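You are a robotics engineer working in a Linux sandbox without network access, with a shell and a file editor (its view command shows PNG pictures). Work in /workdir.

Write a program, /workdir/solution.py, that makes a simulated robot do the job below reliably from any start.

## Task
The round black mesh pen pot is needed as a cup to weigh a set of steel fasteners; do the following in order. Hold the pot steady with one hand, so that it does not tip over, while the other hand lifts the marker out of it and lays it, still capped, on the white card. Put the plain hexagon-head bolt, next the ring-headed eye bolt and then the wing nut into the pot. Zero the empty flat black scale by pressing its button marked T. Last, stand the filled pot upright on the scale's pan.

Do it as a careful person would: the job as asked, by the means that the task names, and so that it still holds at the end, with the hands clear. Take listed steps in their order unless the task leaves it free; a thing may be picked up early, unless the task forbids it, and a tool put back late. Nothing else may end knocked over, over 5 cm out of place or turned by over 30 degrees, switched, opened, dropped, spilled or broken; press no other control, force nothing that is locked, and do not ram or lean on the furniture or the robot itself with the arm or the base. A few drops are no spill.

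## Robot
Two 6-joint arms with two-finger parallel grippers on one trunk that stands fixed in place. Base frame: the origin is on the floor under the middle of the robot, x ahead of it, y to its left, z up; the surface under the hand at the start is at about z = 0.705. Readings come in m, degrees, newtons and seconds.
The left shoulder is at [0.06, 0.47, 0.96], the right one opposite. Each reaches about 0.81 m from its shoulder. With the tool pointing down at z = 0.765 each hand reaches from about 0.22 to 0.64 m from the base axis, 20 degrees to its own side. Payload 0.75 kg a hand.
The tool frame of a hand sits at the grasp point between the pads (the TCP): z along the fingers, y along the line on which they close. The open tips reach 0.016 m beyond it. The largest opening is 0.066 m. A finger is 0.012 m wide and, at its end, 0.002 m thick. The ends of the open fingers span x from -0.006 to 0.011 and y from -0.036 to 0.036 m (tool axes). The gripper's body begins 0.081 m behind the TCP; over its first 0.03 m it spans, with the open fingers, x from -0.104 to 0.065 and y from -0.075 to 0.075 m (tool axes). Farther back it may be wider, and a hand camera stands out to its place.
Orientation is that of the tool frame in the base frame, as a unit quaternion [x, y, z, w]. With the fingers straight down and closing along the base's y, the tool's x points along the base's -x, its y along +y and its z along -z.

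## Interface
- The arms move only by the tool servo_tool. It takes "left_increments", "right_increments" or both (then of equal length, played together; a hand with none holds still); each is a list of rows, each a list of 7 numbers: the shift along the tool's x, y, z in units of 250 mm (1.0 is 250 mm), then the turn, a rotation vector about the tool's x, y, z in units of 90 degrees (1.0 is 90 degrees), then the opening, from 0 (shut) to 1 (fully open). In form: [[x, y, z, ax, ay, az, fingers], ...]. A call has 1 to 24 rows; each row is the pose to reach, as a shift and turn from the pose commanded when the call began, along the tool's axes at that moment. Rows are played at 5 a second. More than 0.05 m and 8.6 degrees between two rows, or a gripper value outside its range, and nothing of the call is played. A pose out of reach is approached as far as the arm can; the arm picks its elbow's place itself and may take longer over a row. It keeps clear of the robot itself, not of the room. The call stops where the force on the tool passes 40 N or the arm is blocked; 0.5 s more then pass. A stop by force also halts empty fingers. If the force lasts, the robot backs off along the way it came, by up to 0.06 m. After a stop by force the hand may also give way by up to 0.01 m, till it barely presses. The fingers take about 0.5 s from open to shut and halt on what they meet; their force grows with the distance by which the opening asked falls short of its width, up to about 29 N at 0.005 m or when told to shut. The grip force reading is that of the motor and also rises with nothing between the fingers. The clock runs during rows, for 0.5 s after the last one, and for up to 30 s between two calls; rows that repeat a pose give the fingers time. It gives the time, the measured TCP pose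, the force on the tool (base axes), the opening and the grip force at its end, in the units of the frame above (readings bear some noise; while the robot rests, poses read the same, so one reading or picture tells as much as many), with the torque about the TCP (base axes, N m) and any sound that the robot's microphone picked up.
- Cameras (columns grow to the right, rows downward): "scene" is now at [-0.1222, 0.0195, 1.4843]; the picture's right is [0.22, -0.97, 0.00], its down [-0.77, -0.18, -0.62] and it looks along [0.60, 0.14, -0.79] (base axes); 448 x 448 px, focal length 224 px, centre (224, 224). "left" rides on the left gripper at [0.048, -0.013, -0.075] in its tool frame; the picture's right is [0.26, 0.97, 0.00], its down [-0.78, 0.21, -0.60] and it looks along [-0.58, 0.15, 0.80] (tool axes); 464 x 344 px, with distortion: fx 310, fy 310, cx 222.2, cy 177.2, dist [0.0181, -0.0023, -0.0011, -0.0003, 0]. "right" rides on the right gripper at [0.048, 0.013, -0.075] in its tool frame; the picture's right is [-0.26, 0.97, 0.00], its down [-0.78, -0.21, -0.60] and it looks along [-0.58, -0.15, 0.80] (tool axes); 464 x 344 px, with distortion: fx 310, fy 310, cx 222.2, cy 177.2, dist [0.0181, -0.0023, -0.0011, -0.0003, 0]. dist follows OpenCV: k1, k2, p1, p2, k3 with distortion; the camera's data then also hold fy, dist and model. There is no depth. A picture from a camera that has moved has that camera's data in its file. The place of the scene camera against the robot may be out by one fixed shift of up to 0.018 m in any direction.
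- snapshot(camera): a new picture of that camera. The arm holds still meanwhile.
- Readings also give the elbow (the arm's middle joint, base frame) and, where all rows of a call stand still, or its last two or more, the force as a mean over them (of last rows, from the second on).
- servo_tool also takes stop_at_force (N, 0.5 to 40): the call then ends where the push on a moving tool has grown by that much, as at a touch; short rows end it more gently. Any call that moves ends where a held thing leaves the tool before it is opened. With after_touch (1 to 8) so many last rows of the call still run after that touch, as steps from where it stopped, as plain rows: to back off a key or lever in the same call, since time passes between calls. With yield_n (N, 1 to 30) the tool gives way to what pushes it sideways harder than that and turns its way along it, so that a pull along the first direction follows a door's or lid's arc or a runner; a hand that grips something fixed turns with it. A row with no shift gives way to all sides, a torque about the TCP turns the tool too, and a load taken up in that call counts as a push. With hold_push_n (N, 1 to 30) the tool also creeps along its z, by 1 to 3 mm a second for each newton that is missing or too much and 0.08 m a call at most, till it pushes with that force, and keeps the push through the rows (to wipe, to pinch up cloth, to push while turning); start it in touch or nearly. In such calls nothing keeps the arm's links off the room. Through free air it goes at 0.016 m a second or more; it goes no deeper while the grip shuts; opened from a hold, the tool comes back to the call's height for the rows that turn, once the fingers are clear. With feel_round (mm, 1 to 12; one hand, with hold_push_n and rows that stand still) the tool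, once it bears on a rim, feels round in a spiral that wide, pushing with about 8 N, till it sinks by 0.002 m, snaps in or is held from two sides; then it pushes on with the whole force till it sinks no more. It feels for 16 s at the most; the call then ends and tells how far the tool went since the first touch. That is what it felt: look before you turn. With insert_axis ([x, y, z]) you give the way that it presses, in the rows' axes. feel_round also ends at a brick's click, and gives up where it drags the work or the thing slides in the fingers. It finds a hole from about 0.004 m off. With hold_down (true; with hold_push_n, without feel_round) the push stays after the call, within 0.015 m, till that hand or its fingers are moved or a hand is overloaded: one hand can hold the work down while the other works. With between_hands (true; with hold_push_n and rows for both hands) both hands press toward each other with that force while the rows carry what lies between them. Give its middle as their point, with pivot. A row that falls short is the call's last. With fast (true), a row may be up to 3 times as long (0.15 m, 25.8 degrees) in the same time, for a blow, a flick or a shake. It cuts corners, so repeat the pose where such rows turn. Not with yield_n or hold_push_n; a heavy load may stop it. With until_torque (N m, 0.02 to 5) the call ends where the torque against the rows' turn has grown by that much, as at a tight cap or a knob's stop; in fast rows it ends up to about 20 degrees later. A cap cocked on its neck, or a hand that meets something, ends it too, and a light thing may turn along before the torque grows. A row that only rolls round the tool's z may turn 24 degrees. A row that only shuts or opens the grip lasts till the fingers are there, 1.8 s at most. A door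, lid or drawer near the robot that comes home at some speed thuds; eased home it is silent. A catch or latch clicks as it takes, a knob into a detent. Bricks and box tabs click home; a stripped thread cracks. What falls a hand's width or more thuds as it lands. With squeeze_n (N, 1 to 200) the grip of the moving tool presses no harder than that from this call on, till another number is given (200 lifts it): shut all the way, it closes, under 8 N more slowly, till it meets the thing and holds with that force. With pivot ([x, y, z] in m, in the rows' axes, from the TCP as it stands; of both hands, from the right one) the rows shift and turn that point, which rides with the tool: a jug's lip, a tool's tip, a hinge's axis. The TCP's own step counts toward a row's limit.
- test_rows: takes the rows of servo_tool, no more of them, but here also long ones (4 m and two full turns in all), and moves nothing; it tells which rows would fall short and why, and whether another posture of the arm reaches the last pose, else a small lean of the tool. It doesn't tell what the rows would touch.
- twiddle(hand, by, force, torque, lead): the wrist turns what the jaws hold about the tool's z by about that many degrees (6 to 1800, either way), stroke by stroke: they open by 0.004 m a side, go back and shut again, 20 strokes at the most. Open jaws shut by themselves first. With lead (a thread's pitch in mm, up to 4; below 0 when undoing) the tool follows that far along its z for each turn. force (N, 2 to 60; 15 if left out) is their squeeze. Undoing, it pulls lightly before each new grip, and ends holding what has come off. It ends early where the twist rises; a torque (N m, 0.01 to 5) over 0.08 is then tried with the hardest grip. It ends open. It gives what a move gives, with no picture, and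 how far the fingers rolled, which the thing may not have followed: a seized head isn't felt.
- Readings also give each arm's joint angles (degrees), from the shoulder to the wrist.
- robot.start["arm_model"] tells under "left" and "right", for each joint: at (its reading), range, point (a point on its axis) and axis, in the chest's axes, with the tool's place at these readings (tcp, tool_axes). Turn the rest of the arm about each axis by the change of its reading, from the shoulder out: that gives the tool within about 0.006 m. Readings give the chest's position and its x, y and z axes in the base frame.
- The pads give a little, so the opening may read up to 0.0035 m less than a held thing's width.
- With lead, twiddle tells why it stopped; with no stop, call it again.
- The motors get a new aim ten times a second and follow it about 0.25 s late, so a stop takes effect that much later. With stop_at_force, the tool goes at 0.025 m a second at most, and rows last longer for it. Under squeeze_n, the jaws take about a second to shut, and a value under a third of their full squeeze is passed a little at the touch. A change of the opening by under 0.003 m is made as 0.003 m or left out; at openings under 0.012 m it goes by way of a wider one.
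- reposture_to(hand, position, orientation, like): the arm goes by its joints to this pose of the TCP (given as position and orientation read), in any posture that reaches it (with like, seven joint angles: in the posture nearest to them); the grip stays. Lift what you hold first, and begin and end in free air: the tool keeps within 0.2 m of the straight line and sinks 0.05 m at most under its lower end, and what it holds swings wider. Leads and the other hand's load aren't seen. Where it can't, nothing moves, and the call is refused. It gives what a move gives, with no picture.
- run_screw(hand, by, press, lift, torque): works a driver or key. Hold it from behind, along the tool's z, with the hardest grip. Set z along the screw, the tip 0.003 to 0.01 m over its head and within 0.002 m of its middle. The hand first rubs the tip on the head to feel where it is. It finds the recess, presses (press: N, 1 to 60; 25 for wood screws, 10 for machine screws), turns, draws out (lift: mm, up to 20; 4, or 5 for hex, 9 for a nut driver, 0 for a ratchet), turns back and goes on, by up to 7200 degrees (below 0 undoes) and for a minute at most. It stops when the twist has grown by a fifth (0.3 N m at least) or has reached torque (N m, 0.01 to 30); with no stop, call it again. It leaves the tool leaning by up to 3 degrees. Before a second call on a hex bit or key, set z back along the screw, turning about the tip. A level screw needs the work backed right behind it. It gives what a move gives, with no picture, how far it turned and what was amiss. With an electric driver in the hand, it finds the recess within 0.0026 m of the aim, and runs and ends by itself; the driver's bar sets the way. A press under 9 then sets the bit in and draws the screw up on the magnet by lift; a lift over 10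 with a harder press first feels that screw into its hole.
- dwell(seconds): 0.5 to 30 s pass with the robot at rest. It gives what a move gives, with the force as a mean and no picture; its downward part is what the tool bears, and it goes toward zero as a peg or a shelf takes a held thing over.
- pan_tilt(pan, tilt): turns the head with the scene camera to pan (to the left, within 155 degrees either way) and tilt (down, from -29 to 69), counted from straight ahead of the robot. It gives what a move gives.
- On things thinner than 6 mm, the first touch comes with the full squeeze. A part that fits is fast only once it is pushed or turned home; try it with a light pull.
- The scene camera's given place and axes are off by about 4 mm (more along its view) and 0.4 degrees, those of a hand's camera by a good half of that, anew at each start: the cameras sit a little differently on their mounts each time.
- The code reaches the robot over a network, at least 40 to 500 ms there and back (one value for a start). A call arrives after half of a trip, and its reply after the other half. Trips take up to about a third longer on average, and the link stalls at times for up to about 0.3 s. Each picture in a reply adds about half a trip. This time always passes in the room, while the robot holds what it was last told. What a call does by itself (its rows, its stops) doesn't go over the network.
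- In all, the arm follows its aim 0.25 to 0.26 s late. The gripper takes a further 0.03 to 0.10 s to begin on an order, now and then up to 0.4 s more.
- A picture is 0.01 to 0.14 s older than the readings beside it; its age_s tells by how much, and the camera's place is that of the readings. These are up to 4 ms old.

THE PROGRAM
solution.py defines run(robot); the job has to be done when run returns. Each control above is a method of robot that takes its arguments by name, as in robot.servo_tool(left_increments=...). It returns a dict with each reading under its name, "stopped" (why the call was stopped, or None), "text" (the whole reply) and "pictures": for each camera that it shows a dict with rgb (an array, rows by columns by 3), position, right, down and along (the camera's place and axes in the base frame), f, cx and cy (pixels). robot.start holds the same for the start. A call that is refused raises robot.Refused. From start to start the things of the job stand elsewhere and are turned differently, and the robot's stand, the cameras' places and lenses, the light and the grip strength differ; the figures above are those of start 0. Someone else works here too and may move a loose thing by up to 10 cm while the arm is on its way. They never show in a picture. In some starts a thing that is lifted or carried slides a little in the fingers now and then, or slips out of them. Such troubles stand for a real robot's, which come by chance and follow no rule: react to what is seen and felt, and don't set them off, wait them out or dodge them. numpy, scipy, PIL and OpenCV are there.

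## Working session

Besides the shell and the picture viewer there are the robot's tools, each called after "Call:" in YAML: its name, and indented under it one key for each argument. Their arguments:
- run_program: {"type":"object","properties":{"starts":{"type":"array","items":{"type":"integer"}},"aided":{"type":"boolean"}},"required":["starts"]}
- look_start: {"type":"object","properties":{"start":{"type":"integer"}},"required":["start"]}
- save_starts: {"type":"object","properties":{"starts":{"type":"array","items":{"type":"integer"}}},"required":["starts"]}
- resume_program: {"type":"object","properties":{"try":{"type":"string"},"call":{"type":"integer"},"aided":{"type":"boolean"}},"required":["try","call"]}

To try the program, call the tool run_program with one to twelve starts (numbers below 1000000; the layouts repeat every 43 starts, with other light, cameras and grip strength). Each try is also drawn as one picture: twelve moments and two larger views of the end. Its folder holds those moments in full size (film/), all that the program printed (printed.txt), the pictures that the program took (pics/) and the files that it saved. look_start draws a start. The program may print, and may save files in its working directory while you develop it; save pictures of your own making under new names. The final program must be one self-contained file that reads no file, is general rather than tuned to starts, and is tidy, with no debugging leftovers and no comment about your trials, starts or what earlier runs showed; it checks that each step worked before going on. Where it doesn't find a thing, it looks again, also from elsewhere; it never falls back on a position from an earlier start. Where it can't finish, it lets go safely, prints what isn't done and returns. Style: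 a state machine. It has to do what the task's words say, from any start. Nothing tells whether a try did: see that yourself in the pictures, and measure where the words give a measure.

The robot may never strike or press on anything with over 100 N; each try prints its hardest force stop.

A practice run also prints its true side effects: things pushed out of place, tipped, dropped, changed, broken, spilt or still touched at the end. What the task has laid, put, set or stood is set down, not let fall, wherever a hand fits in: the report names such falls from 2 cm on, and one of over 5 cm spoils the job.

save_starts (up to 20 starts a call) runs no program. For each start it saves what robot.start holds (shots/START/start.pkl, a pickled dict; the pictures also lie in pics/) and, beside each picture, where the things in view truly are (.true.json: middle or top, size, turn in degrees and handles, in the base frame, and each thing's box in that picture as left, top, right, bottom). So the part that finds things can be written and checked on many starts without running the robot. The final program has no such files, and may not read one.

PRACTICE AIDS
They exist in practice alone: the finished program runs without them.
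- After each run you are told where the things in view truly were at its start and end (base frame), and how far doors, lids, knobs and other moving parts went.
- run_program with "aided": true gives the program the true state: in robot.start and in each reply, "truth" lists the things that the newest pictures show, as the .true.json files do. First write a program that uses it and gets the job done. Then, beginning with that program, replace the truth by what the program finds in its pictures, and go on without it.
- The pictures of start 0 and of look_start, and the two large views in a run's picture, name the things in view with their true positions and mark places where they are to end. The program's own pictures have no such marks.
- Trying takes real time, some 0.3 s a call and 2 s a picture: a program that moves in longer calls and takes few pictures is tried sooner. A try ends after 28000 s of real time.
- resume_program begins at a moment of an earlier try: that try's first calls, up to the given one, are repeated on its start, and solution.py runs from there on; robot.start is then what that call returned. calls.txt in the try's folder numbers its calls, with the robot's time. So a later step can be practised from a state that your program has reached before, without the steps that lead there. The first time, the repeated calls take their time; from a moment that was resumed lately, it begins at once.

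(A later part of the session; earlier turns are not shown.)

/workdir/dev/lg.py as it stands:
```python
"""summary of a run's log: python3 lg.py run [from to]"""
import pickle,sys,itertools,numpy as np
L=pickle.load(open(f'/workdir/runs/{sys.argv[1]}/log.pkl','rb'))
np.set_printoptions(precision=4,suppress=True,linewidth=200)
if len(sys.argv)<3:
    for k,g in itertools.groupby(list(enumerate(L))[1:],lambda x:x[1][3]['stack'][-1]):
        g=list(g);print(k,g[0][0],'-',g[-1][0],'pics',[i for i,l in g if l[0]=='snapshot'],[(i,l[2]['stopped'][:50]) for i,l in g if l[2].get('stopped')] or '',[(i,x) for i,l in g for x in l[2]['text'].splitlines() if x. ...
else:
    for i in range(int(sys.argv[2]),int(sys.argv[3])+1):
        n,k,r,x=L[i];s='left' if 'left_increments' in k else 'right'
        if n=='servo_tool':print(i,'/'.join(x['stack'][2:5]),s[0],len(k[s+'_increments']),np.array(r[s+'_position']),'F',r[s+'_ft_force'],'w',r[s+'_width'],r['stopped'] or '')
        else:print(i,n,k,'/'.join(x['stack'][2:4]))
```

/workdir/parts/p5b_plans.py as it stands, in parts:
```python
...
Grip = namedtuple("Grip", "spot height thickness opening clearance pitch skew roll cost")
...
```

Call:
run_program:
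  starts: [380,381,382,383,384,385,386,387,388,389,390,391]

```text
start 380: the program ran to its end; ended at 546 s after 239 calls; force stops 0; side effects: none; picture: runs/033_start380/film.png
truly, at the start (base frame, m): pen pot middle [0.495, 0.071, 0.754], turned -45.0 degrees; marker middle [0.487, 0.063, 0.768], turned -135.0 degrees; test card middle [0.291, -0.056, 0.706], turned 40.0 degrees; bolt middle [0.441, -0.193, 0.714], turned 89.0 degrees; eye bolt middle [0.596, -0.139, 0.709], turned 91.0 degrees; wing nut middle [0.552, 0.164, 0.715], turned -177.0 degrees; parts scale pan top [0.324, 0.225, 0.723], turned -45.0 degrees; marker cap middle [0.473, 0.049, 0.816], turned -135.0 degrees; parts scale middle [0.311, 0.212, 0.714], turned -45.0 degrees; scanner power key middle [0.713, -0.08, 0.775], slid to -0.0 (shut 0.0, open 0.002)
truly, at the end (base frame, m): pen pot middle [0.321, 0.225, 0.772], turned -49.0 degrees; marker middle [0.282, -0.061, 0.716], turned -80.0 degrees; test card middle [0.292, -0.055, 0.706], turned 40.0 degrees; bolt middle [0.325, 0.232, 0.736], turned 111.0 degrees; eye bolt middle [0.322, 0.225, 0.755], turned 172.0 degrees; wing nut middle [0.3, 0.237, 0.738], turned -149.0 degrees; parts scale tare button middle [0.289, 0.112, 0.724], slid to -0.0 (shut 0.0, open 0.002); parts scale pan top [0.324, 0.225, 0.723], turned -45.0 degrees; laptop space key middle [0.355, 0.561, 0.738], slid to -0.0 (shut 0.0, open 0.002); laptop middle [0.386, 0.553, 0.725], turned -42.0 degrees; laptop lid middle [0.533, 0.671, 0.872], turned to 110.2 degrees (shut 0.0, open 110.0); parts scale middle [0.311, 0.212, 0.714], turned -45.0 degrees
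truly, parts that move: scanner power key slides from 0 (shut) to 2 (open) mm: -0 at the start, -0 to -0 on the way, -0 at the end; laptop space key slides from 0 (shut) to 2 (open) mm: -0 at the start, -0 to -0 on the way, -0 at the end; laptop lid turns from 0 (shut) to 110 (open) degrees: 110.2 at the start, 110.2 to 110.2 on the way, 110.2 at the end; parts scale tare button slides from 0 (shut) to 2 (open) mm: -0 at the start, -0 to 2 on the way, -0 at the end; scanner scan key slides from 0 (shut) to 2 (open) mm: -0 at the start, -0 to -0 on the way, -0 at the end; battery latch turns from 0 (shut) to 90 (open) degrees: 0 at the start, 0 to 0 on the way, 0 at the end; laptop power key slides from 0 (shut) to 2 (open) mm: -0 at the start, -0 to -0 on the way, -0 at the end; laptop enter key slides from 0 (shut) to 2 (open) mm: -0 at the start, -0 to -0 on the way, -0 at the end
The job is done.
calls 240 pics 49 cpu 63 moves 0

start 381: the program ran to its end; ended at 557 s after 246 calls; force stops 0; side effects: none; picture: runs/033_start381/film.png
truly, at the start (base frame, m): pen pot middle [0.4, 0.05, 0.754], turned -90.0 degrees; marker middle [0.389, 0.05, 0.768], turned -180.0 degrees; test card middle [0.276, 0.058, 0.706], turned -123.0 degrees; eye bolt middle [0.338, -0.148, 0.709], turned -72.0 degrees; wing nut middle [0.456, 0.131, 0.715], turned 48.0 degrees; parts scale pan top [0.388, 0.28, 0.723], turned -90.0 degrees; marker cap middle [0.369, 0.05, 0.816], turned -180.0 degrees; parts scale middle [0.37, 0.28, 0.714], turned -90.0 degrees; scanner power key middle [0.448, -0.211, 0.775], slid to -0.0 (shut 0.0, open 0.002); scanner scan key middle [0.488, -0.211, 0.775], slid to -0.0 (shut 0.0, open 0.002); laptop enter key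 middle [0.692, 0.36, 0.738], slid to -0.0 (shut 0.0, open 0.002); battery latch middle [0.655, -0.206, 0.811], turned to 0.0 degrees (shut 0.0, open 90.0); laptop middle [0.664, 0.468, 0.725], turned -87.0 degrees; laptop space key middle [0.648, 0.496, 0.738], slid to -0.0 (shut 0.0, open 0.002); red scanner panel middle [0.57, -0.251, 0.755], turned -90.0 degrees; battery pack middle [0.675, -0.206, 0.789], turned -90.0 degrees
truly, at the end (base frame, m): pen pot middle [0.388, 0.279, 0.772], turned -88.0 degrees; marker middle [0.274, 0.052, 0.716], turned -34.0 degrees; test card middle [0.278, 0.056, 0.706], turned -123.0 degrees; eye bolt middle [0.387, 0.279, 0.754], turned 57.0 degrees; parts scale pan top [0.388, 0.28, 0.723], turned -90.0 degrees; parts scale middle [0.37, 0.28, 0.714], turned -90.0 degrees; scanner power key middle [0.448, -0.211, 0.775], slid to -0.0 (shut 0.0, open 0.002); scanner scan key middle [0.488, -0.211, 0.775], slid to -0.0 (shut 0.0, open 0.002); lens shutter middle [0.557, -0.376, 0.742], slid to 0.0 (shut 0.0, open 0.034); red scanner panel middle [0.57, -0.251, 0.755], turned -90.0 degrees
truly, parts that move: scanner power key slides from 0 (shut) to 2 (open) mm: -0 at the start, -0 to -0 on the way, -0 at the end; scanner scan key slides from 0 (shut) to 2 (open) mm: -0 at the start, -0 to -0 on the way, -0 at the end; laptop enter key slides from 0 (shut) to 2 (open) mm: -0 at the start, -0 to -0 on the way, -0 at the end; battery latch turns from 0 (shut) to 90 (open) degrees: 0 at the start, 0 to 0 on the way, 0 at the end; laptop space key slides from 0 (shut) to 2 (open) mm: -0 at the start, -0 to -0 on the way, -0 at the end; parts scale tare button slides from 0 (shut) to 2 (open) mm: -0 at the start, -0 to 2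 on the way, -0 at the end; laptop lid turns from 0 (shut) to 110 (open) degrees: 110.2 at the start, 110.2 to 110.2 on the way, 110.2 at the end; laptop power key slides from 0 (shut) to 2 (open) mm: -0 at the start, -0 to -0 on the way, -0 at the end
WEIGH_POT: the left arm has stopped: stopped in row 4 (left hand): the held thing left the tool; the commanded pose is now the measured one
The job is done.
calls 247 pics 49 cpu 72 moves 0

start 382: the program ran to its end; ended at 514 s after 242 calls; force stops 0; side effects: none; picture: runs/033_start382/film.png
truly, at the start (base frame, m): pen pot middle [0.45, 0.0, 0.754], turned -90.0 degrees; marker middle [0.439, 0.0, 0.768], turned -180.0 degrees; test card middle [0.287, 0.035, 0.706], turned 152.0 degrees; bolt middle [0.349, -0.179, 0.714], turned 74.0 degrees; eye bolt middle [0.443, -0.132, 0.709], turned -18.0 degrees; wing nut middle [0.532, 0.058, 0.715], turned 166.0 degrees; parts scale tare button middle [0.334, 0.175, 0.724], slid to -0.0 (shut 0.0, open 0.002); parts scale pan top [0.438, 0.23, 0.723], turned -90.0 degrees; marker cap middle [0.419, 0.0, 0.816], turned -180.0 degrees; parts scale middle [0.42, 0.23, 0.714], turned -90.0 degrees; scanner power key middle [0.498, -0.261, 0.775], slid to -0.0 (shut 0.0, open 0.002); scanner scan key middle [0.538, -0.261, 0.775], slid to -0.0 (shut 0.0, open 0.002)
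truly, at the end (base frame, m): pen pot middle [0.434, 0.23, 0.772], turned -96.0 degrees; marker middle [0.288, 0.05, 0.716], turned 31.0 degrees; test card middle [0.282, 0.033, 0.706], turned 151.0 degrees; parts scale tare button middle [0.334, 0.175, 0.724], slid to -0.0 (shut 0.0, open 0.002); scanner power key middle [0.498, -0.261, 0.775], slid to -0.0 (shut 0.0, open 0.002); scanner scan key middle [0.538, -0.261, 0.775], slid to -0.0 (shut 0.0, open 0.002); parts scale middle [0.42, 0.23, 0.714], turned -90.0 degrees; lens shutter middle [0.607, -0.426, 0.742], slid to 0.0 (shut 0.0, open 0.034)
truly, parts that move: parts scale tare button slides from 0 (shut) to 2 (open) mm: -0 at the start, -0 to 2 on the way, -0 at the end; scanner power key slides from 0 (shut) to 2 (open) mm: -0 at the start, -0 to -0 on the way, -0 at the end; scanner scan key slides from 0 (shut) to 2 (open) mm: -0 at the start, -0 to -0 on the way, -0 at the end; laptop space key slides from 0 (shut) to 2 (open) mm: -0 at the start, -0 to -0 on the way, -0 at the end; laptop enter key slides from 0 (shut) to 2 (open) mm: -0 at the start, -0 to -0 on the way, -0 at the end; laptop lid turns from 0 (shut) to 110 (open) degrees: 110.2 at the start, 110.2 to 110.2 on the way, 110.2 at the end; battery latch turns from 0 (shut) to 90 (open) degrees: 0 at the start, 0 to 0 on the way, 0 at the end; lens shutter slides from 0 (shut) to 34 (open) mm: 0 at the start, 0 to 0 on the way, 0 at the end
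INSERT_FASTENER: the pot is not seen in its place
The job is done.
calls 243 pics 50 cpu 63 moves 0

start 383: the program ran to its end; ended at 499 s after 223 calls; force stops 0; side effects: none; picture: runs/033_start383/film.png
truly, at the start (base frame, m): pen pot middle [0.45, 0.05, 0.754], turned -90.0 degrees; test card middle [0.246, 0.032, 0.706], turned -91.0 degrees; bolt middle [0.257, -0.161, 0.714], turned -42.0 degrees; eye bolt middle [0.411, -0.059, 0.709], turned -123.0 degrees; wing nut middle [0.565, 0.116, 0.715], turned -68.0 degrees; parts scale tare button middle [0.334, 0.225, 0.724], slid to -0.0 (shut 0.0, open 0.002); parts scale pan top [0.438, 0.28, 0.723], turned -90.0 degrees; parts scale middle [0.42, 0.28, 0.714], turned -90.0 degrees; scanner power key middle [0.498, -0.211, 0.775], slid to -0.0 (shut 0.0, open 0.002); scanner scan key middle [0.538, -0.211, 0.775], slid to -0.0 (shut 0.0, open 0.002)
truly, at the end (base frame, m): pen pot middle [0.434, 0.281, 0.772], turned -101.0 degrees; marker middle [0.248, 0.038, 0.716], turned 15.0 degrees; test card middle [0.247, 0.034, 0.706], turned -90.0 degrees; parts scale pan top [0.438, 0.28, 0.723], turned -90.0 degrees; parts scale middle [0.42, 0.28, 0.714], turned -90.0 degrees; scanner power key middle [0.498, -0.211, 0.775], slid to -0.0 (shut 0.0, open 0.002); scanner scan key middle [0.538, -0.211, 0.775], slid to -0.0 (shut 0.0, open 0.002); lens shutter middle [0.607, -0.376, 0.742], slid to 0.0 (shut 0.0, open 0.034)
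truly, parts that move: parts scale tare button slides from 0 (shut) to 2 (open) mm: -0 at the start, -0 to 2 on the way, -0 at the end; scanner power key slides from 0 (shut) to 2 (open) mm: -0 at the start, -0 to -0 on the way, -0 at the end; scanner scan key slides from 0 (shut) to 2 (open) mm: -0 at the start, -0 to -0 on the way, -0 at the end; laptop space key slides from 0 (shut) to 2 (open) mm: -0 at the start, -0 to -0 on the way, -0 at the end; laptop lid turns from 0 (shut) to 110 (open) degrees: 110.2 at the start, 110.2 to 110.2 on the way, 110.2 at the end; laptop enter key slides from 0 (shut) to 2 (open) mm: -0 at the start, -0 to -0 on the way, -0 at the end; lens shutter slides from 0 (shut) to 34 (open) mm: 0 at the start, 0 to 0 on the way, 0 at the end
The job is done.
calls 224 pics 46 cpu 65 moves 0

start 384: the program ran to its end; ended at 558 s after 234 calls; force stops 0; side effects: none; picture: runs/033_start384/film.png
truly, at the start (base frame, m): pen pot middle [0.495, 0.071, 0.754], turned -45.0 degrees; marker middle [0.487, 0.063, 0.768], turned -135.0 degrees; test card middle [0.375, -0.05, 0.706], turned 111.0 degrees; bolt middle [0.54, -0.136, 0.714], turned 60.0 degrees; eye bolt middle [0.589, -0.18, 0.709], turned -167.0 degrees; wing nut middle [0.644, 0.182, 0.715], turned -68.0 degrees; parts scale pan top [0.324, 0.225, 0.723], turned -45.0 degrees; parts scale middle [0.311, 0.212, 0.714], turned -45.0 degrees
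truly, at the end (base frame, m): pen pot middle [0.324, 0.228, 0.772], turned -39.0 degrees; marker middle [0.377, -0.043, 0.718], turned 111.0 degrees; test card middle [0.376, -0.051, 0.706], turned 111.0 degrees; bolt middle [0.325, 0.218, 0.736], turned -13.0 degrees; eye bolt middle [0.323, 0.227, 0.753], turned 112.0 degrees; wing nut middle [0.306, 0.205, 0.737], turned 144.0 degrees; parts scale tare button middle [0.289, 0.112, 0.724], slid to -0.0 (shut 0.0, open 0.002); parts scale pan top [0.324, 0.225, 0.723], turned -45.0 degrees; laptop space key middle [0.355, 0.561, 0.738], slid to -0.0 (shut 0.0, open 0.002); laptop middle [0.386, 0.553, 0.725], turned -42.0 degrees; laptop lid middle [0.533, 0.671, 0.872], turned to 110.2 degrees (shut 0.0, open 110.0); parts scale middle [0.311, 0.212, 0.714], turned -45.0 degrees
truly, parts that move: laptop space key slides from 0 (shut) to 2 (open) mm: -0 at the start, -0 to -0 on the way, -0 at the end; laptop lid turns from 0 (shut) to 110 (open) degrees: 110.2 at the start, 110.2 to 110.2 on the way, 110.2 at the end; parts scale tare button slides from 0 (shut) to 2 (open) mm: -0 at the start, -0 to 2 on the way, -0 at the end; scanner power key slides from 0 (shut) to 2 (open) mm: -0 at the start, -0 to -0 on the way, -0 at the end; scanner scan key slides from 0 (shut) to 2 (open) mm: -0 at the start, -0 to -0 on the way, -0 at the end; battery latch turns from 0 (shut) to 90 (open) degrees: 0 at the start, 0 to 0 on the way, 0 at the end; laptop enter key slides from 0 (shut) to 2 (open) mm: -0 at the start, -0 to -0 on the way, -0 at the end; laptop power key slides from 0 (shut) to 2 (open) mm: -0 at the start, -0 to -0 on the way, -0 at the end
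The job is done.
calls 235 pics 46 cpu 50 moves 0

start 385: the program ran to its end; ended at 616 s after 290 calls; force stops 0; side effects: none; picture: runs/033_start385/film.png
truly, at the start (base frame, m): pen pot middle [0.45, 0.05, 0.754], turned -90.0 degrees; test card middle [0.315, 0.084, 0.706], turned 173.0 degrees; bolt middle [0.261, -0.032, 0.714], turned -40.0 degrees; eye bolt middle [0.378, -0.057, 0.709], turned -60.0 degrees; wing nut middle [0.555, 0.153, 0.715], turned 126.0 degrees; parts scale pan top [0.438, 0.28, 0.723], turned -90.0 degrees; marker cap middle [0.419, 0.05, 0.816], turned -180.0 degrees; scanner scan key middle [0.538, -0.211, 0.775], slid to -0.0 (shut 0.0, open 0.002); parts scale middle [0.42, 0.28, 0.714], turned -90.0 degrees; battery latch middle [0.705, -0.206, 0.811], turned to 0.0 degrees (shut 0.0, open 90.0); red scanner panel middle [0.62, -0.251, 0.755], turned -90.0 degrees; laptop space key middle [0.698, 0.495, 0.738], slid to -0.0 (shut 0.0, open 0.002)
truly, at the end (base frame, m): pen pot middle [0.433, 0.281, 0.772], turned -99.0 degrees; marker middle [0.316, 0.09, 0.716], turned 83.0 degrees; test card middle [0.311, 0.077, 0.706], turned 172.0 degrees; eye bolt middle [0.429, 0.282, 0.754], turned 73.0 degrees; wing nut middle [0.427, 0.252, 0.743], turned 166.0 degrees; parts scale tare button middle [0.334, 0.225, 0.724], slid to -0.0 (shut 0.0, open 0.002); parts scale middle [0.42, 0.28, 0.714], turned -90.0 degrees; scanner power key middle [0.498, -0.211, 0.775], slid to -0.0 (shut 0.0, open 0.002); lens shutter middle [0.607, -0.376, 0.742], slid to 0.0 (shut 0.0, open 0.034)
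truly, parts that move: scanner scan key slides from 0 (shut) to 2 (open) mm: -0 at the start, -0 to -0 on the way, -0 at the end; battery latch turns from 0 (shut) to 90 (open) degrees: 0 at the start, 0 to 0 on the way, 0 at the end; laptop space key slides from 0 (shut) to 2 (open) mm: -0 at the start, -0 to -0 on the way, -0 at the end; parts scale tare button slides from 0 (shut) to 2 (open) mm: -0 at the start, -0 to 2 on the way, -0 at the end; laptop lid turns from 0 (shut) to 110 (open) degrees: 110.2 at the start, 110.2 to 110.2 on the way, 110.2 at the end; scanner power key slides from 0 (shut) to 2 (open) mm: -0 at the start, -0 to -0 on the way, -0 at the end; laptop power key slides from 0 (shut) to 2 (open) mm: -0 at the start, -0 to -0 on the way, -0 at the end; lens shutter slides from 0 (shut) to 34 (open) mm: 0 at the start, 0 to 0 on the way, 0 at the end
CHECK_MARKER: the marker is not seen on the card
PICK_MARKER: the marker is not seen in its place
The job is done.
calls 291 pics 63 cpu 87 moves 0

start 386: the program ran to its end; ended at 518 s after 231 calls; force stops 0; side effects: none; picture: runs/033_start386/film.png
truly, at the start (base frame, m): pen pot middle [0.495, 0.071, 0.754], turned -45.0 degrees; marker middle [0.487, 0.063, 0.768], turned -135.0 degrees; test card middle [0.407, -0.031, 0.706], turned 31.0 degrees; bolt middle [0.611, -0.178, 0.714], turned -58.0 degrees; eye bolt middle [0.489, -0.148, 0.709], turned -178.0 degrees; wing nut middle [0.624, 0.206, 0.715], turned 32.0 degrees; parts scale pan top [0.324, 0.225, 0.723], turned -45.0 degrees; marker cap middle [0.473, 0.049, 0.816], turned -135.0 degrees; parts scale middle [0.311, 0.212, 0.714], turned -45.0 degrees; scanner power key middle [0.713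, -0.08, 0.775], slid to -0.0 (shut 0.0, open 0.002)
truly, at the end (base frame, m): pen pot middle [0.325, 0.225, 0.772], turned -39.0 degrees; marker middle [0.409, -0.023, 0.716], turned 122.0 degrees; test card middle [0.405, -0.034, 0.706], turned 30.0 degrees; bolt middle [0.322, 0.225, 0.732], turned 89.0 degrees; eye bolt middle [0.329, 0.227, 0.754], turned 130.0 degrees; wing nut middle [0.304, 0.216, 0.732], turned 113.0 degrees; parts scale tare button middle [0.289, 0.112, 0.724], slid to -0.0 (shut 0.0, open 0.002); parts scale pan top [0.324, 0.225, 0.723], turned -45.0 degrees; laptop space key middle [0.355, 0.561, 0.738], slid to -0.0 (shut 0.0, open 0.002); laptop middle [0.386, 0.553, 0.725], turned -42.0 degrees; laptop lid middle [0.533, 0.671, 0.872], turned to 110.2 degrees (shut 0.0, open 110.0); parts scale middle [0.311, 0.212, 0.714], turned -45.0 degrees
truly, parts that move: scanner power key slides from 0 (shut) to 2 (open) mm: -0 at the start, -0 to -0 on the way, -0 at the end; laptop space key slides from 0 (shut) to 2 (open) mm: -0 at the start, -0 to -0 on the way, -0 at the end; laptop enter key slides from 0 (shut) to 2 (open) mm: -0 at the start, -0 to -0 on the way, -0 at the end; laptop lid turns from 0 (shut) to 110 (open) degrees: 110.2 at the start, 110.2 to 110.2 on the way, 110.2 at the end; parts scale tare button slides from 0 (shut) to 2 (open) mm: -0 at the start, -0 to 2 on the way, -0 at the end; scanner scan key slides from 0 (shut) to 2 (open) mm: -0 at the start, -0 to -0 on the way, -0 at the end; battery latch turns from 0 (shut) to 90 (open) degrees: 0 at the start, 0 to 0 on the way, 0 at the end; laptop escape key slides from 0 (shut) to 2 (open) mm: -0 at the start, -0 to -0 on the way, -0 at the end
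The job is done.
calls 232 pics 46 cpu 53 moves 0

start 387: the program ran to its end; ended at 548 s after 217 calls; force stops 0; side effects: none; picture: runs/033_start387/film.png
truly, at the start (base frame, m): pen pot middle [0.45, 0.05, 0.754], turned -90.0 degrees; marker middle [0.439, 0.05, 0.768], turned -180.0 degrees; test card middle [0.244, 0.064, 0.706], turned -74.0 degrees; bolt middle [0.324, -0.207, 0.714], turned 158.0 degrees; eye bolt middle [0.39, -0.109, 0.709], turned 131.0 degrees; wing nut middle [0.51, 0.132, 0.715], turned -87.0 degrees; parts scale pan top [0.438, 0.28, 0.723], turned -90.0 degrees; marker cap middle [0.419, 0.05, 0.816], turned -180.0 degrees; scanner power key middle [0.498, -0.211, 0.775], slid to -0.0 (shut 0.0, open 0.002); scanner scan key middle [0.538, -0.211, 0.775], slid to -0.0 (shut 0.0, open 0.002); parts scale middle [0.42, 0.28, 0.714], turned -90.0 degrees; red scanner panel middle [0.62, -0.251, 0.755], turned -90.0 degrees; battery latch middle [0.705, -0.206, 0.811], turned to 0.0 degrees (shut 0.0, open 90.0); battery pack middle [0.725, -0.206, 0.789], turned -90.0 degrees
truly, at the end (base frame, m): pen pot middle [0.436, 0.28, 0.772], turned -91.0 degrees; marker middle [0.247, 0.076, 0.716], turned 18.0 degrees; test card middle [0.247, 0.065, 0.706], turned -73.0 degrees; parts scale tare button middle [0.334, 0.225, 0.724], slid to -0.0 (shut 0.0, open 0.002); parts scale middle [0.42, 0.28, 0.714], turned -90.0 degrees; scanner power key middle [0.498, -0.211, 0.775], slid to -0.0 (shut 0.0, open 0.002); scanner scan key middle [0.538, -0.211, 0.775], slid to -0.0 (shut 0.0, open 0.002); lens shutter middle [0.607, -0.376, 0.742], slid to 0.0 (shut 0.0, open 0.034)
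truly, parts that move: scanner power key slides from 0 (shut) to 2 (open) mm: -0 at the start, -0 to -0 on the way, -0 at the end; scanner scan key slides from 0 (shut) to 2 (open) mm: -0 at the start, -0 to -0 on the way, -0 at the end; battery latch turns from 0 (shut) to 90 (open) degrees: 0 at the start, 0 to 0 on the way, 0 at the end; parts scale tare button slides from 0 (shut) to 2 (open) mm: -0 at the start, -0 to 2 on the way, -0 at the end; laptop space key slides from 0 (shut) to 2 (open) mm: -0 at the start, -0 to -0 on the way, -0 at the end; laptop enter key slides from 0 (shut) to 2 (open) mm: -0 at the start, -0 to -0 on the way, -0 at the end; laptop lid turns from 0 (shut) to 110 (open) degrees: 110.2 at the start, 110.2 to 110.2 on the way, 110.2 at the end; lens shutter slides from 0 (shut) to 34 (open) mm: 0 at the start, 0 to 0 on the way, 0 at the end
The job is done.
calls 218 pics 49 cpu 70 moves 0

start 388: the program ran to its end; ended at 773 s after 334 calls; force stops 0; side effects: none; picture: runs/033_start388/film.png
truly, at the start (base frame, m): pen pot middle [0.495, 0.071, 0.754], turned -45.0 degrees; test card middle [0.267, -0.021, 0.706], turned 102.0 degrees; bolt middle [0.457, -0.196, 0.714], turned 160.0 degrees; eye bolt middle [0.425, -0.109, 0.709], turned -158.0 degrees; wing nut middle [0.59, 0.139, 0.715], turned -121.0 degrees; parts scale pan top [0.324, 0.225, 0.723], turned -45.0 degrees; parts scale middle [0.311, 0.212, 0.714], turned -45.0 degrees; scanner power key middle [0.714, -0.08, 0.775], slid to -0.0 (shut 0.0, open 0.002); laptop enter key middle [0.482, 0.497, 0.738], slid to -0.0 (shut 0.0, open 0.002); laptop middle [0.385, 0.553, 0.725], turned -42.0 degrees; scanner scan key middle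 [0.742, -0.051, 0.775], slid to -0.0 (shut 0.0, open 0.002); laptop space key middle [0.355, 0.561, 0.738], slid to -0.0 (shut 0.0, open 0.002)
truly, at the end (base frame, m): pen pot middle [0.322, 0.225, 0.772], turned -40.0 degrees; marker middle [0.281, -0.012, 0.716], turned 7.0 degrees; test card middle [0.272, -0.017, 0.706], turned 98.0 degrees; bolt middle [0.327, 0.21, 0.733], turned -153.0 degrees; eye bolt middle [0.317, 0.212, 0.765], turned -91.0 degrees; wing nut middle [0.298, 0.215, 0.738], turned 84.0 degrees; parts scale tare button middle [0.289, 0.113, 0.724], slid to -0.0 (shut 0.0, open 0.002); parts scale pan top [0.324, 0.225, 0.723], turned -45.0 degrees; laptop space key middle [0.355, 0.561, 0.738], slid to -0.0 (shut 0.0, open 0.002); laptop middle [0.385, 0.553, 0.725], turned -42.0 degrees; laptop lid middle [0.533, 0.671, 0.872], turned to 110.2 degrees (shut 0.0, open 110.0); parts scale middle [0.311, 0.212, 0.714], turned -45.0 degrees
truly, parts that move: scanner power key slides from 0 (shut) to 2 (open) mm: -0 at the start, -0 to -0 on the way, -0 at the end; laptop enter key slides from 0 (shut) to 2 (open) mm: -0 at the start, -0 to -0 on the way, -0 at the end; scanner scan key slides from 0 (shut) to 2 (open) mm: -0 at the start, -0 to -0 on the way, -0 at the end; laptop space key slides from 0 (shut) to 2 (open) mm: -0 at the start, -0 to -0 on the way, -0 at the end; laptop lid turns from 0 (shut) to 110 (open) degrees: 110.2 at the start, 110.2 to 110.2 on the way, 110.2 at the end; parts scale tare button slides from 0 (shut) to 2 (open) mm: -0 at the start, -0 to 2 on the way, -0 at the end; laptop power key slides from 0 (shut) to 2 (open) mm: -0 at the start, -0 to -0 on the way, -0 at the end; battery latch turns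 from 0 (shut) to 90 (open) degrees: 0 at the start, 0 to 0 on the way, 0 at the end
TAKE_MARKER: the right hand has no way to take the marker to the card
TAKE_MARKER: the marker is not where it was
TAKE_MARKER: the marker is not where it was
PICK_FASTENER: the right arm has stopped: stopped in row 6 (right hand): the held thing left the tool; the commanded pose is now the measured one
The job is done.
calls 335 pics 66 cpu 73 moves 0

start 389: the program ran to its end; ended at 552 s after 257 calls; force stops 0; side effects: none; picture: runs/033_start389/film.png
truly, at the start (base frame, m): pen pot middle [0.5, -0.1, 0.754], turned -90.0 degrees; marker middle [0.489, -0.1, 0.768], turned -180.0 degrees; test card middle [0.276, -0.151, 0.706], turned 128.0 degrees; bolt middle [0.354, -0.318, 0.714], turned -115.0 degrees; eye bolt middle [0.536, -0.202, 0.709], turned -21.0 degrees; wing nut middle [0.674, -0.153, 0.715], turned 83.0 degrees; parts scale tare button middle [0.384, 0.075, 0.724], slid to -0.0 (shut 0.0, open 0.002); parts scale pan top [0.488, 0.13, 0.723], turned -90.0 degrees; marker cap middle [0.469, -0.1, 0.816], turned -180.0 degrees; parts scale middle [0.47, 0.13, 0.714], turned -90.0 degrees
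truly, at the end (base frame, m): pen pot middle [0.492, 0.121, 0.772], turned -110.0 degrees; marker middle [0.275, -0.157, 0.716], turned 11.0 degrees; test card middle [0.275, -0.152, 0.706], turned 128.0 degrees; bolt middle [0.498, 0.116, 0.736], turned 2.0 degrees; eye bolt middle [0.493, 0.123, 0.753], turned -54.0 degrees; wing nut middle [0.514, 0.138, 0.737], turned 122.0 degrees; parts scale tare button middle [0.384, 0.075, 0.724], slid to -0.0 (shut 0.0, open 0.002); parts scale pan top [0.488, 0.13, 0.723], turned -90.0 degrees; scanner power key middle [0.548, -0.361, 0.775], slid to -0.0 (shut 0.0, open 0.002); scanner scan key middle [0.588, -0.361, 0.775], slid to -0.0 (shut 0.0, open 0.002)
truly, parts that move: parts scale tare button slides from 0 (shut) to 2 (open) mm: -0 at the start, -0 to 2 on the way, -0 at the end; scanner power key slides from 0 (shut) to 2 (open) mm: -0 at the start, -0 to -0 on the way, -0 at the end; scanner scan key slides from 0 (shut) to 2 (open) mm: -0 at the start, -0 to -0 on the way, -0 at the end; laptop space key slides from 0 (shut) to 2 (open) mm: -0 at the start, -0 to -0 on the way, -0 at the end; laptop power key slides from 0 (shut) to 2 (open) mm: -0 at the start, -0 to -0 on the way, -0 at the end; laptop enter key slides from 0 (shut) to 2 (open) mm: -0 at the start, -0 to -0 on the way, -0 at the end; battery latch turns from 0 (shut) to 90 (open) degrees: 0 at the start, 0 to 0 on the way, 0 at the end; laptop lid turns from 0 (shut) to 110 (open) degrees: 110.2 at the start, 110.2 to 110.2 on the way, 110.2 at the end
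TAKE_MARKER: the marker is not where it was
WEIGH_POT: the left arm has stopped: stopped in row 10 (left hand): the held thing left the tool; the commanded pose is now the measured one
The job is done.
calls 258 pics 61 cpu 67 moves 0

start 390: the program ran to its end; ended at 530 s after 258 calls; force stops 0; side effects: none; picture: runs/033_start390/film.png
truly, at the start (base frame, m): pen pot middle [0.495, 0.071, 0.754], turned -45.0 degrees; marker middle [0.487, 0.063, 0.768], turned -135.0 degrees; test card middle [0.309, -0.087, 0.706], turned -59.0 degrees; bolt middle [0.402, 0.008, 0.714], turned 76.0 degrees; eye bolt middle [0.481, -0.045, 0.709], turned -75.0 degrees; wing nut middle [0.584, 0.167, 0.715], turned 39.0 degrees; parts scale pan top [0.324, 0.225, 0.723], turned -45.0 degrees; marker cap middle [0.473, 0.049, 0.816], turned -135.0 degrees; parts scale middle [0.311, 0.212, 0.714], turned -45.0 degrees
truly, at the end (base frame, m): pen pot middle [0.321, 0.219, 0.772], turned -48.0 degrees; marker middle [0.311, -0.081, 0.716], turned -150.0 degrees; test card middle [0.315, -0.085, 0.706], turned -58.0 degrees; bolt middle [0.325, 0.212, 0.735], turned -4.0 degrees; eye bolt middle [0.321, 0.219, 0.753], turned 101.0 degrees; wing nut middle [0.325, 0.197, 0.744], turned 12.0 degrees; parts scale tare button middle [0.289, 0.112, 0.724], slid to -0.0 (shut 0.0, open 0.002); parts scale pan top [0.324, 0.225, 0.723], turned -45.0 degrees; laptop space key middle [0.355, 0.561, 0.738], slid to -0.0 (shut 0.0, open 0.002); laptop middle [0.386, 0.553, 0.725], turned -42.0 degrees; laptop lid middle [0.533, 0.671, 0.872], turned to 110.2 degrees (shut 0.0, open 110.0); parts scale middle [0.311, 0.212, 0.714], turned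 -45.0 degrees
truly, parts that move: laptop space key slides from 0 (shut) to 2 (open) mm: -0 at the start, -0 to -0 on the way, -0 at the end; laptop lid turns from 0 (shut) to 110 (open) degrees: 110.2 at the start, 110.2 to 110.2 on the way, 110.2 at the end; laptop power key slides from 0 (shut) to 2 (open) mm: -0 at the start, -0 to -0 on the way, -0 at the end; parts scale tare button slides from 0 (shut) to 2 (open) mm: -0 at the start, -0 to 2 on the way, -0 at the end; scanner power key slides from 0 (shut) to 2 (open) mm: -0 at the start, -0 to -0 on the way, -0 at the end; scanner scan key slides from 0 (shut) to 2 (open) mm: -0 at the start, -0 to -0 on the way, -0 at the end; battery latch turns from 0 (shut) to 90 (open) degrees: 0 at the start, 0 to 0 on the way, 0 at the end; laptop enter key slides from 0 (shut) to 2 (open) mm: -0 at the start, -0 to -0 on the way, -0 at the end
WEIGH_POT: the left arm has stopped: stopped in row 6 (left hand): the held thing left the tool; the commanded pose is now the measured one
The job is done.
calls 259 pics 49 cpu 63 moves 0

start 391: the program ran to its end; ended at 506 s after 222 calls; force stops 0; side effects: none; picture: runs/033_start391/film.png
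truly, at the start (base frame, m): pen pot middle [0.495, 0.071, 0.754], turned -45.0 degrees; test card middle [0.36, 0.009, 0.706], turned 121.0 degrees; bolt middle [0.502, -0.167, 0.714], turned -59.0 degrees; eye bolt middle [0.603, -0.105, 0.709], turned -87.0 degrees; wing nut middle [0.63, 0.196, 0.715], turned -122.0 degrees; parts scale pan top [0.324, 0.225, 0.723], turned -45.0 degrees; marker cap middle [0.473, 0.049, 0.816], turned -135.0 degrees; parts scale middle [0.311, 0.212, 0.714], turned -45.0 degrees; scanner power key middle [0.713, -0.08, 0.775], slid to -0.0 (shut 0.0, open 0.002); laptop enter key middle [0.483, 0.496, 0.738], slid to -0.0 (shut 0.0, open 0.002)
truly, at the end (base frame, m): pen pot middle [0.321, 0.226, 0.772], turned -44.0 degrees; marker middle [0.349, 0.012, 0.716], turned -146.0 degrees; test card middle [0.361, 0.011, 0.706], turned 121.0 degrees; bolt middle [0.329, 0.24, 0.756], turned 87.0 degrees; eye bolt middle [0.319, 0.226, 0.754], turned 88.0 degrees; wing nut middle [0.333, 0.229, 0.744], turned 18.0 degrees; parts scale tare button middle [0.289, 0.112, 0.724], slid to -0.0 (shut 0.0, open 0.002); parts scale pan top [0.324, 0.225, 0.723], turned -45.0 degrees; laptop space key middle [0.355, 0.561, 0.738], slid to -0.0 (shut 0.0, open 0.002); laptop middle [0.386, 0.553, 0.725], turned -42.0 degrees; laptop enter key middle [0.483, 0.496, 0.738], slid to -0.0 (shut 0.0, open 0.002); laptop lid middle [0.533, 0.671, 0.872], turned to 110.2 degrees (shut 0.0, open 110.0); parts scale middle [0.311, 0.212, 0.714], turned -45.0 degrees
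truly, parts that move: scanner power key slides from 0 (shut) to 2 (open) mm: -0 at the start, -0 to -0 on the way, -0 at the end; laptop enter key slides from 0 (shut) to 2 (open) mm: -0 at the start, -0 to -0 on the way, -0 at the end; laptop space key slides from 0 (shut) to 2 (open) mm: -0 at the start, -0 to -0 on the way, -0 at the end; laptop lid turns from 0 (shut) to 110 (open) degrees: 110.2 at the start, 110.2 to 110.2 on the way, 110.2 at the end; parts scale tare button slides from 0 (shut) to 2 (open) mm: -0 at the start, -0 to 2 on the way, -0 at the end; scanner scan key slides from 0 (shut) to 2 (open) mm: -0 at the start, -0 to -0 on the way, -0 at the end; battery latch turns from 0 (shut) to 90 (open) degrees: 0 at the start, 0 to 0 on the way, 0 at the end; laptop escape key slides from 0 (shut) to 2 (open) mm: -0 at the start, -0 to -0 on the way, -0 at the end
The job is done.
calls 223 pics 46 cpu 60 moves 0
```

```bash
cd /workdir/dev; cat endpics.py; python3 endpics.py 033 0 6; cp s.png s1.png; python3 endpics.py 033 6 12; cp s.png s2.png
```

```text
"""last-but-one and last pictures of each run of a batch, cropped"""
import sys,glob,json,numpy as np
from PIL import Image,ImageDraw
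tiles=[]
for d in sorted(glob.glob('/workdir/runs/%s_*'%sys.argv[1])):
    ps=sorted(glob.glob(d+'/pics/*.png'))
    ps=[p for p in ps if 'scene' not in p]
    for p in ps[-2:]:
        im=Image.open(p).convert('RGB');ImageDraw.Draw(im).text((4,4),d.split('_')[-1]+' '+p.split('/')[-1],fill=(255,255,0));tiles.append(im)
a,b=int(sys.argv[2]),int(sys.argv[3]);tiles=tiles[2*a:2*b]
W,H=tiles[0].size;n=4
S=Image.new('RGB',(W*n,H*((len(tiles)+n-1)//n)))
for i,t in enumerate(tiles):S.paste(t,(i%n*W,i//n*H))
S.save('/workdir/dev/s.png');print(S.size)
(1856, 1032)
(1856, 1032)
```

View /workdir/dev/s1.png

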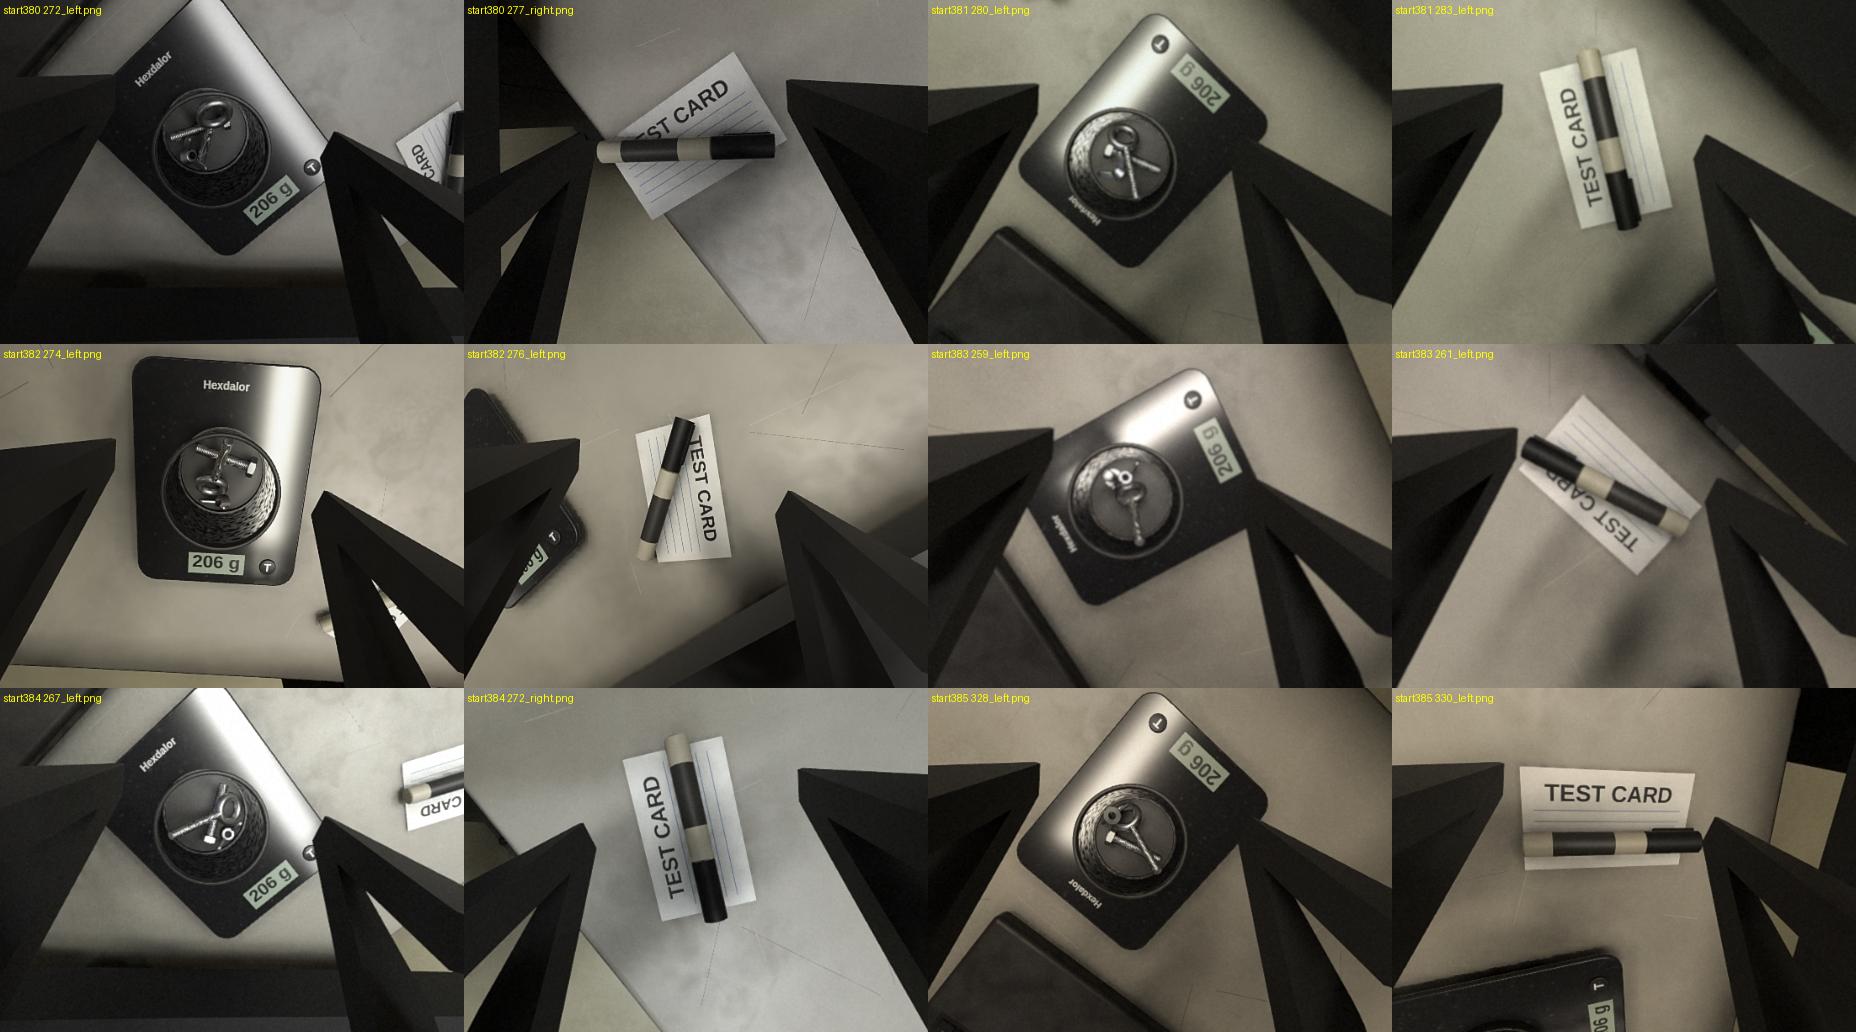

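View /workdir/dev/s2.png

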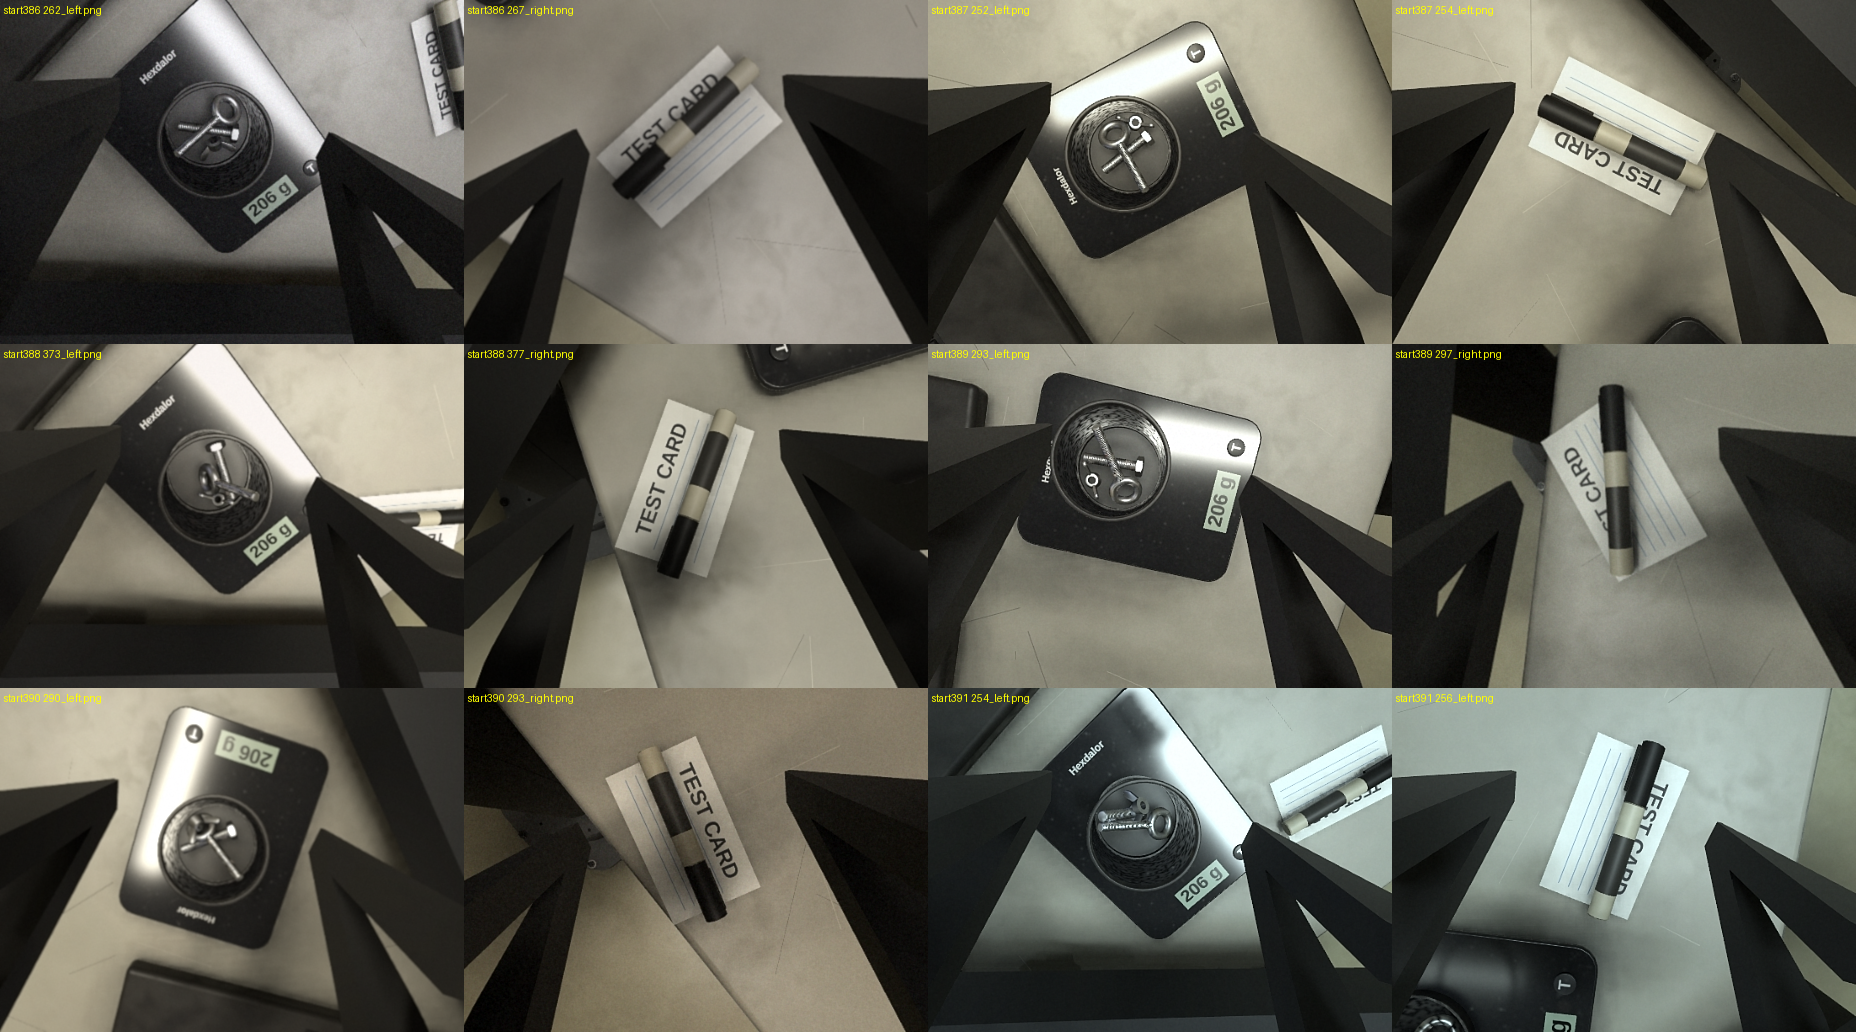

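```bash
cd /workdir/dev; python3 lg.py 033_start385 | cut -c1-150 | head -24; python3 lg.py 033_start388 | cut -c1-150 | head -16;  python3 lg.py 033_start389 | cut -c1-150 | head -10; cat t53.py
```

```text
survey 1 - 40 pics [4, 6, 9, 11, 15, 17, 19, 22, 26, 30, 32, 34, 36, 38, 40]  
hold_pot 41 - 53 pics [48]  
take_marker 54 - 66 pics [55, 57, 60]  
lay_marker 67 - 82 pics [70]  
check_marker 83 - 84 pics [84]  
carefully 85 - 85 pics []  
find_marker 86 - 91 pics [87, 89, 91]  
pick_marker 92 - 95 pics [94, 95]  
carefully 96 - 97 pics []  
find_marker 98 - 103 pics [99, 101, 103]  
pick_marker 104 - 119 pics [106, 107]  
lay_marker 120 - 133 pics [123]  
check_marker 134 - 135 pics [135]  
end_marker 136 - 138 pics []  
find_fastener 139 - 144 pics [140, 144]  
pick_fastener 145 - 156 pics [148]  
insert_fastener 157 - 168 pics [161, 165]  
check_fastener 169 - 171 pics [171]  
find_fastener 172 - 174 pics [174]  
pick_fastener 175 - 186 pics [178]  
insert_fastener 187 - 200 pics [191, 198]  
check_fastener 201 - 203 pics [203]  
find_fastener 204 - 205 pics [205]  
pick_fastener 206 - 217 pics [208]  
survey 1 - 42 pics [4, 6, 9, 12, 15, 17, 20, 23, 27, 30, 32, 34, 38, 40, 42]  
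hold_pot 43 - 54 pics [49]  
take_marker 55 - 64 pics [57, 59]  
find_marker 65 - 68 pics [66, 68]  
hold_pot 69 - 80 pics [72]  
take_marker 81 - 88 pics [83, 85, 88]  
carefully 89 - 89 pics []  
find_marker 90 - 93 pics [91, 93]  
take_marker 94 - 100 pics [95, 97, 100]  
carefully 101 - 104 pics []  
find_marker 105 - 110 pics [108, 110]  
hold_pot 111 - 124 pics [116]  
take_marker 125 - 139 pics [127, 129, 133]  
lay_marker 140 - 157 pics [143]  
check_marker 158 - 160 pics [160]  
end_marker 161 - 164 pics []  
survey 1 - 40 pics [4, 6, 9, 13, 15, 18, 20, 22, 26, 29, 31, 33, 35, 38, 40]  
hold_pot 41 - 51 pics [43]  
take_marker 52 - 59 pics [54, 56, 59]  
carefully 60 - 60 pics []  
find_marker 61 - 64 pics [62, 64]  
take_marker 65 - 77 pics [66, 68, 71]  
lay_marker 78 - 93 pics [81]  
check_marker 94 - 95 pics [95]  
end_marker 96 - 98 pics []  
find_fastener 99 - 102 pics [100, 102]  
from off import *
L=pickle.load(open(f'/workdir/runs/{sys.argv[1]}/log.pkl','rb'));s=sys.argv[2]
for i in range(int(sys.argv[3]),int(sys.argv[4])+1):
    n,a,r,x=L[i]
    if s+'_position' not in r:print(i,n);continue
    q=S.inverse(s,np.array(r[s+'_position']),S.Rotation.from_quat(r[s+'_orientation']).as_matrix())+x['errors'][s][0][:6];p,R=S.forward(s,q)
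    t=x['things'].get(sys.argv[5])
    print(i,'/'.join(x['stack'][2:4]),np.round((p+R@S.FINGER_END)*1e3,1),'F',r[s+'_ft_force'],'w',r[s+'_width'],np.degrees(q[1:3]).round(1),'est',t and (np.round(t[0][:2]*1e3),round(np.degrees(t[1]))),[(t['centre'],t['yaw'],t.get('tilt')) for t in r.get('truth',[]) if t['name'] in sys.argv[5:]],(r['stopped'] or '')[:20])
```

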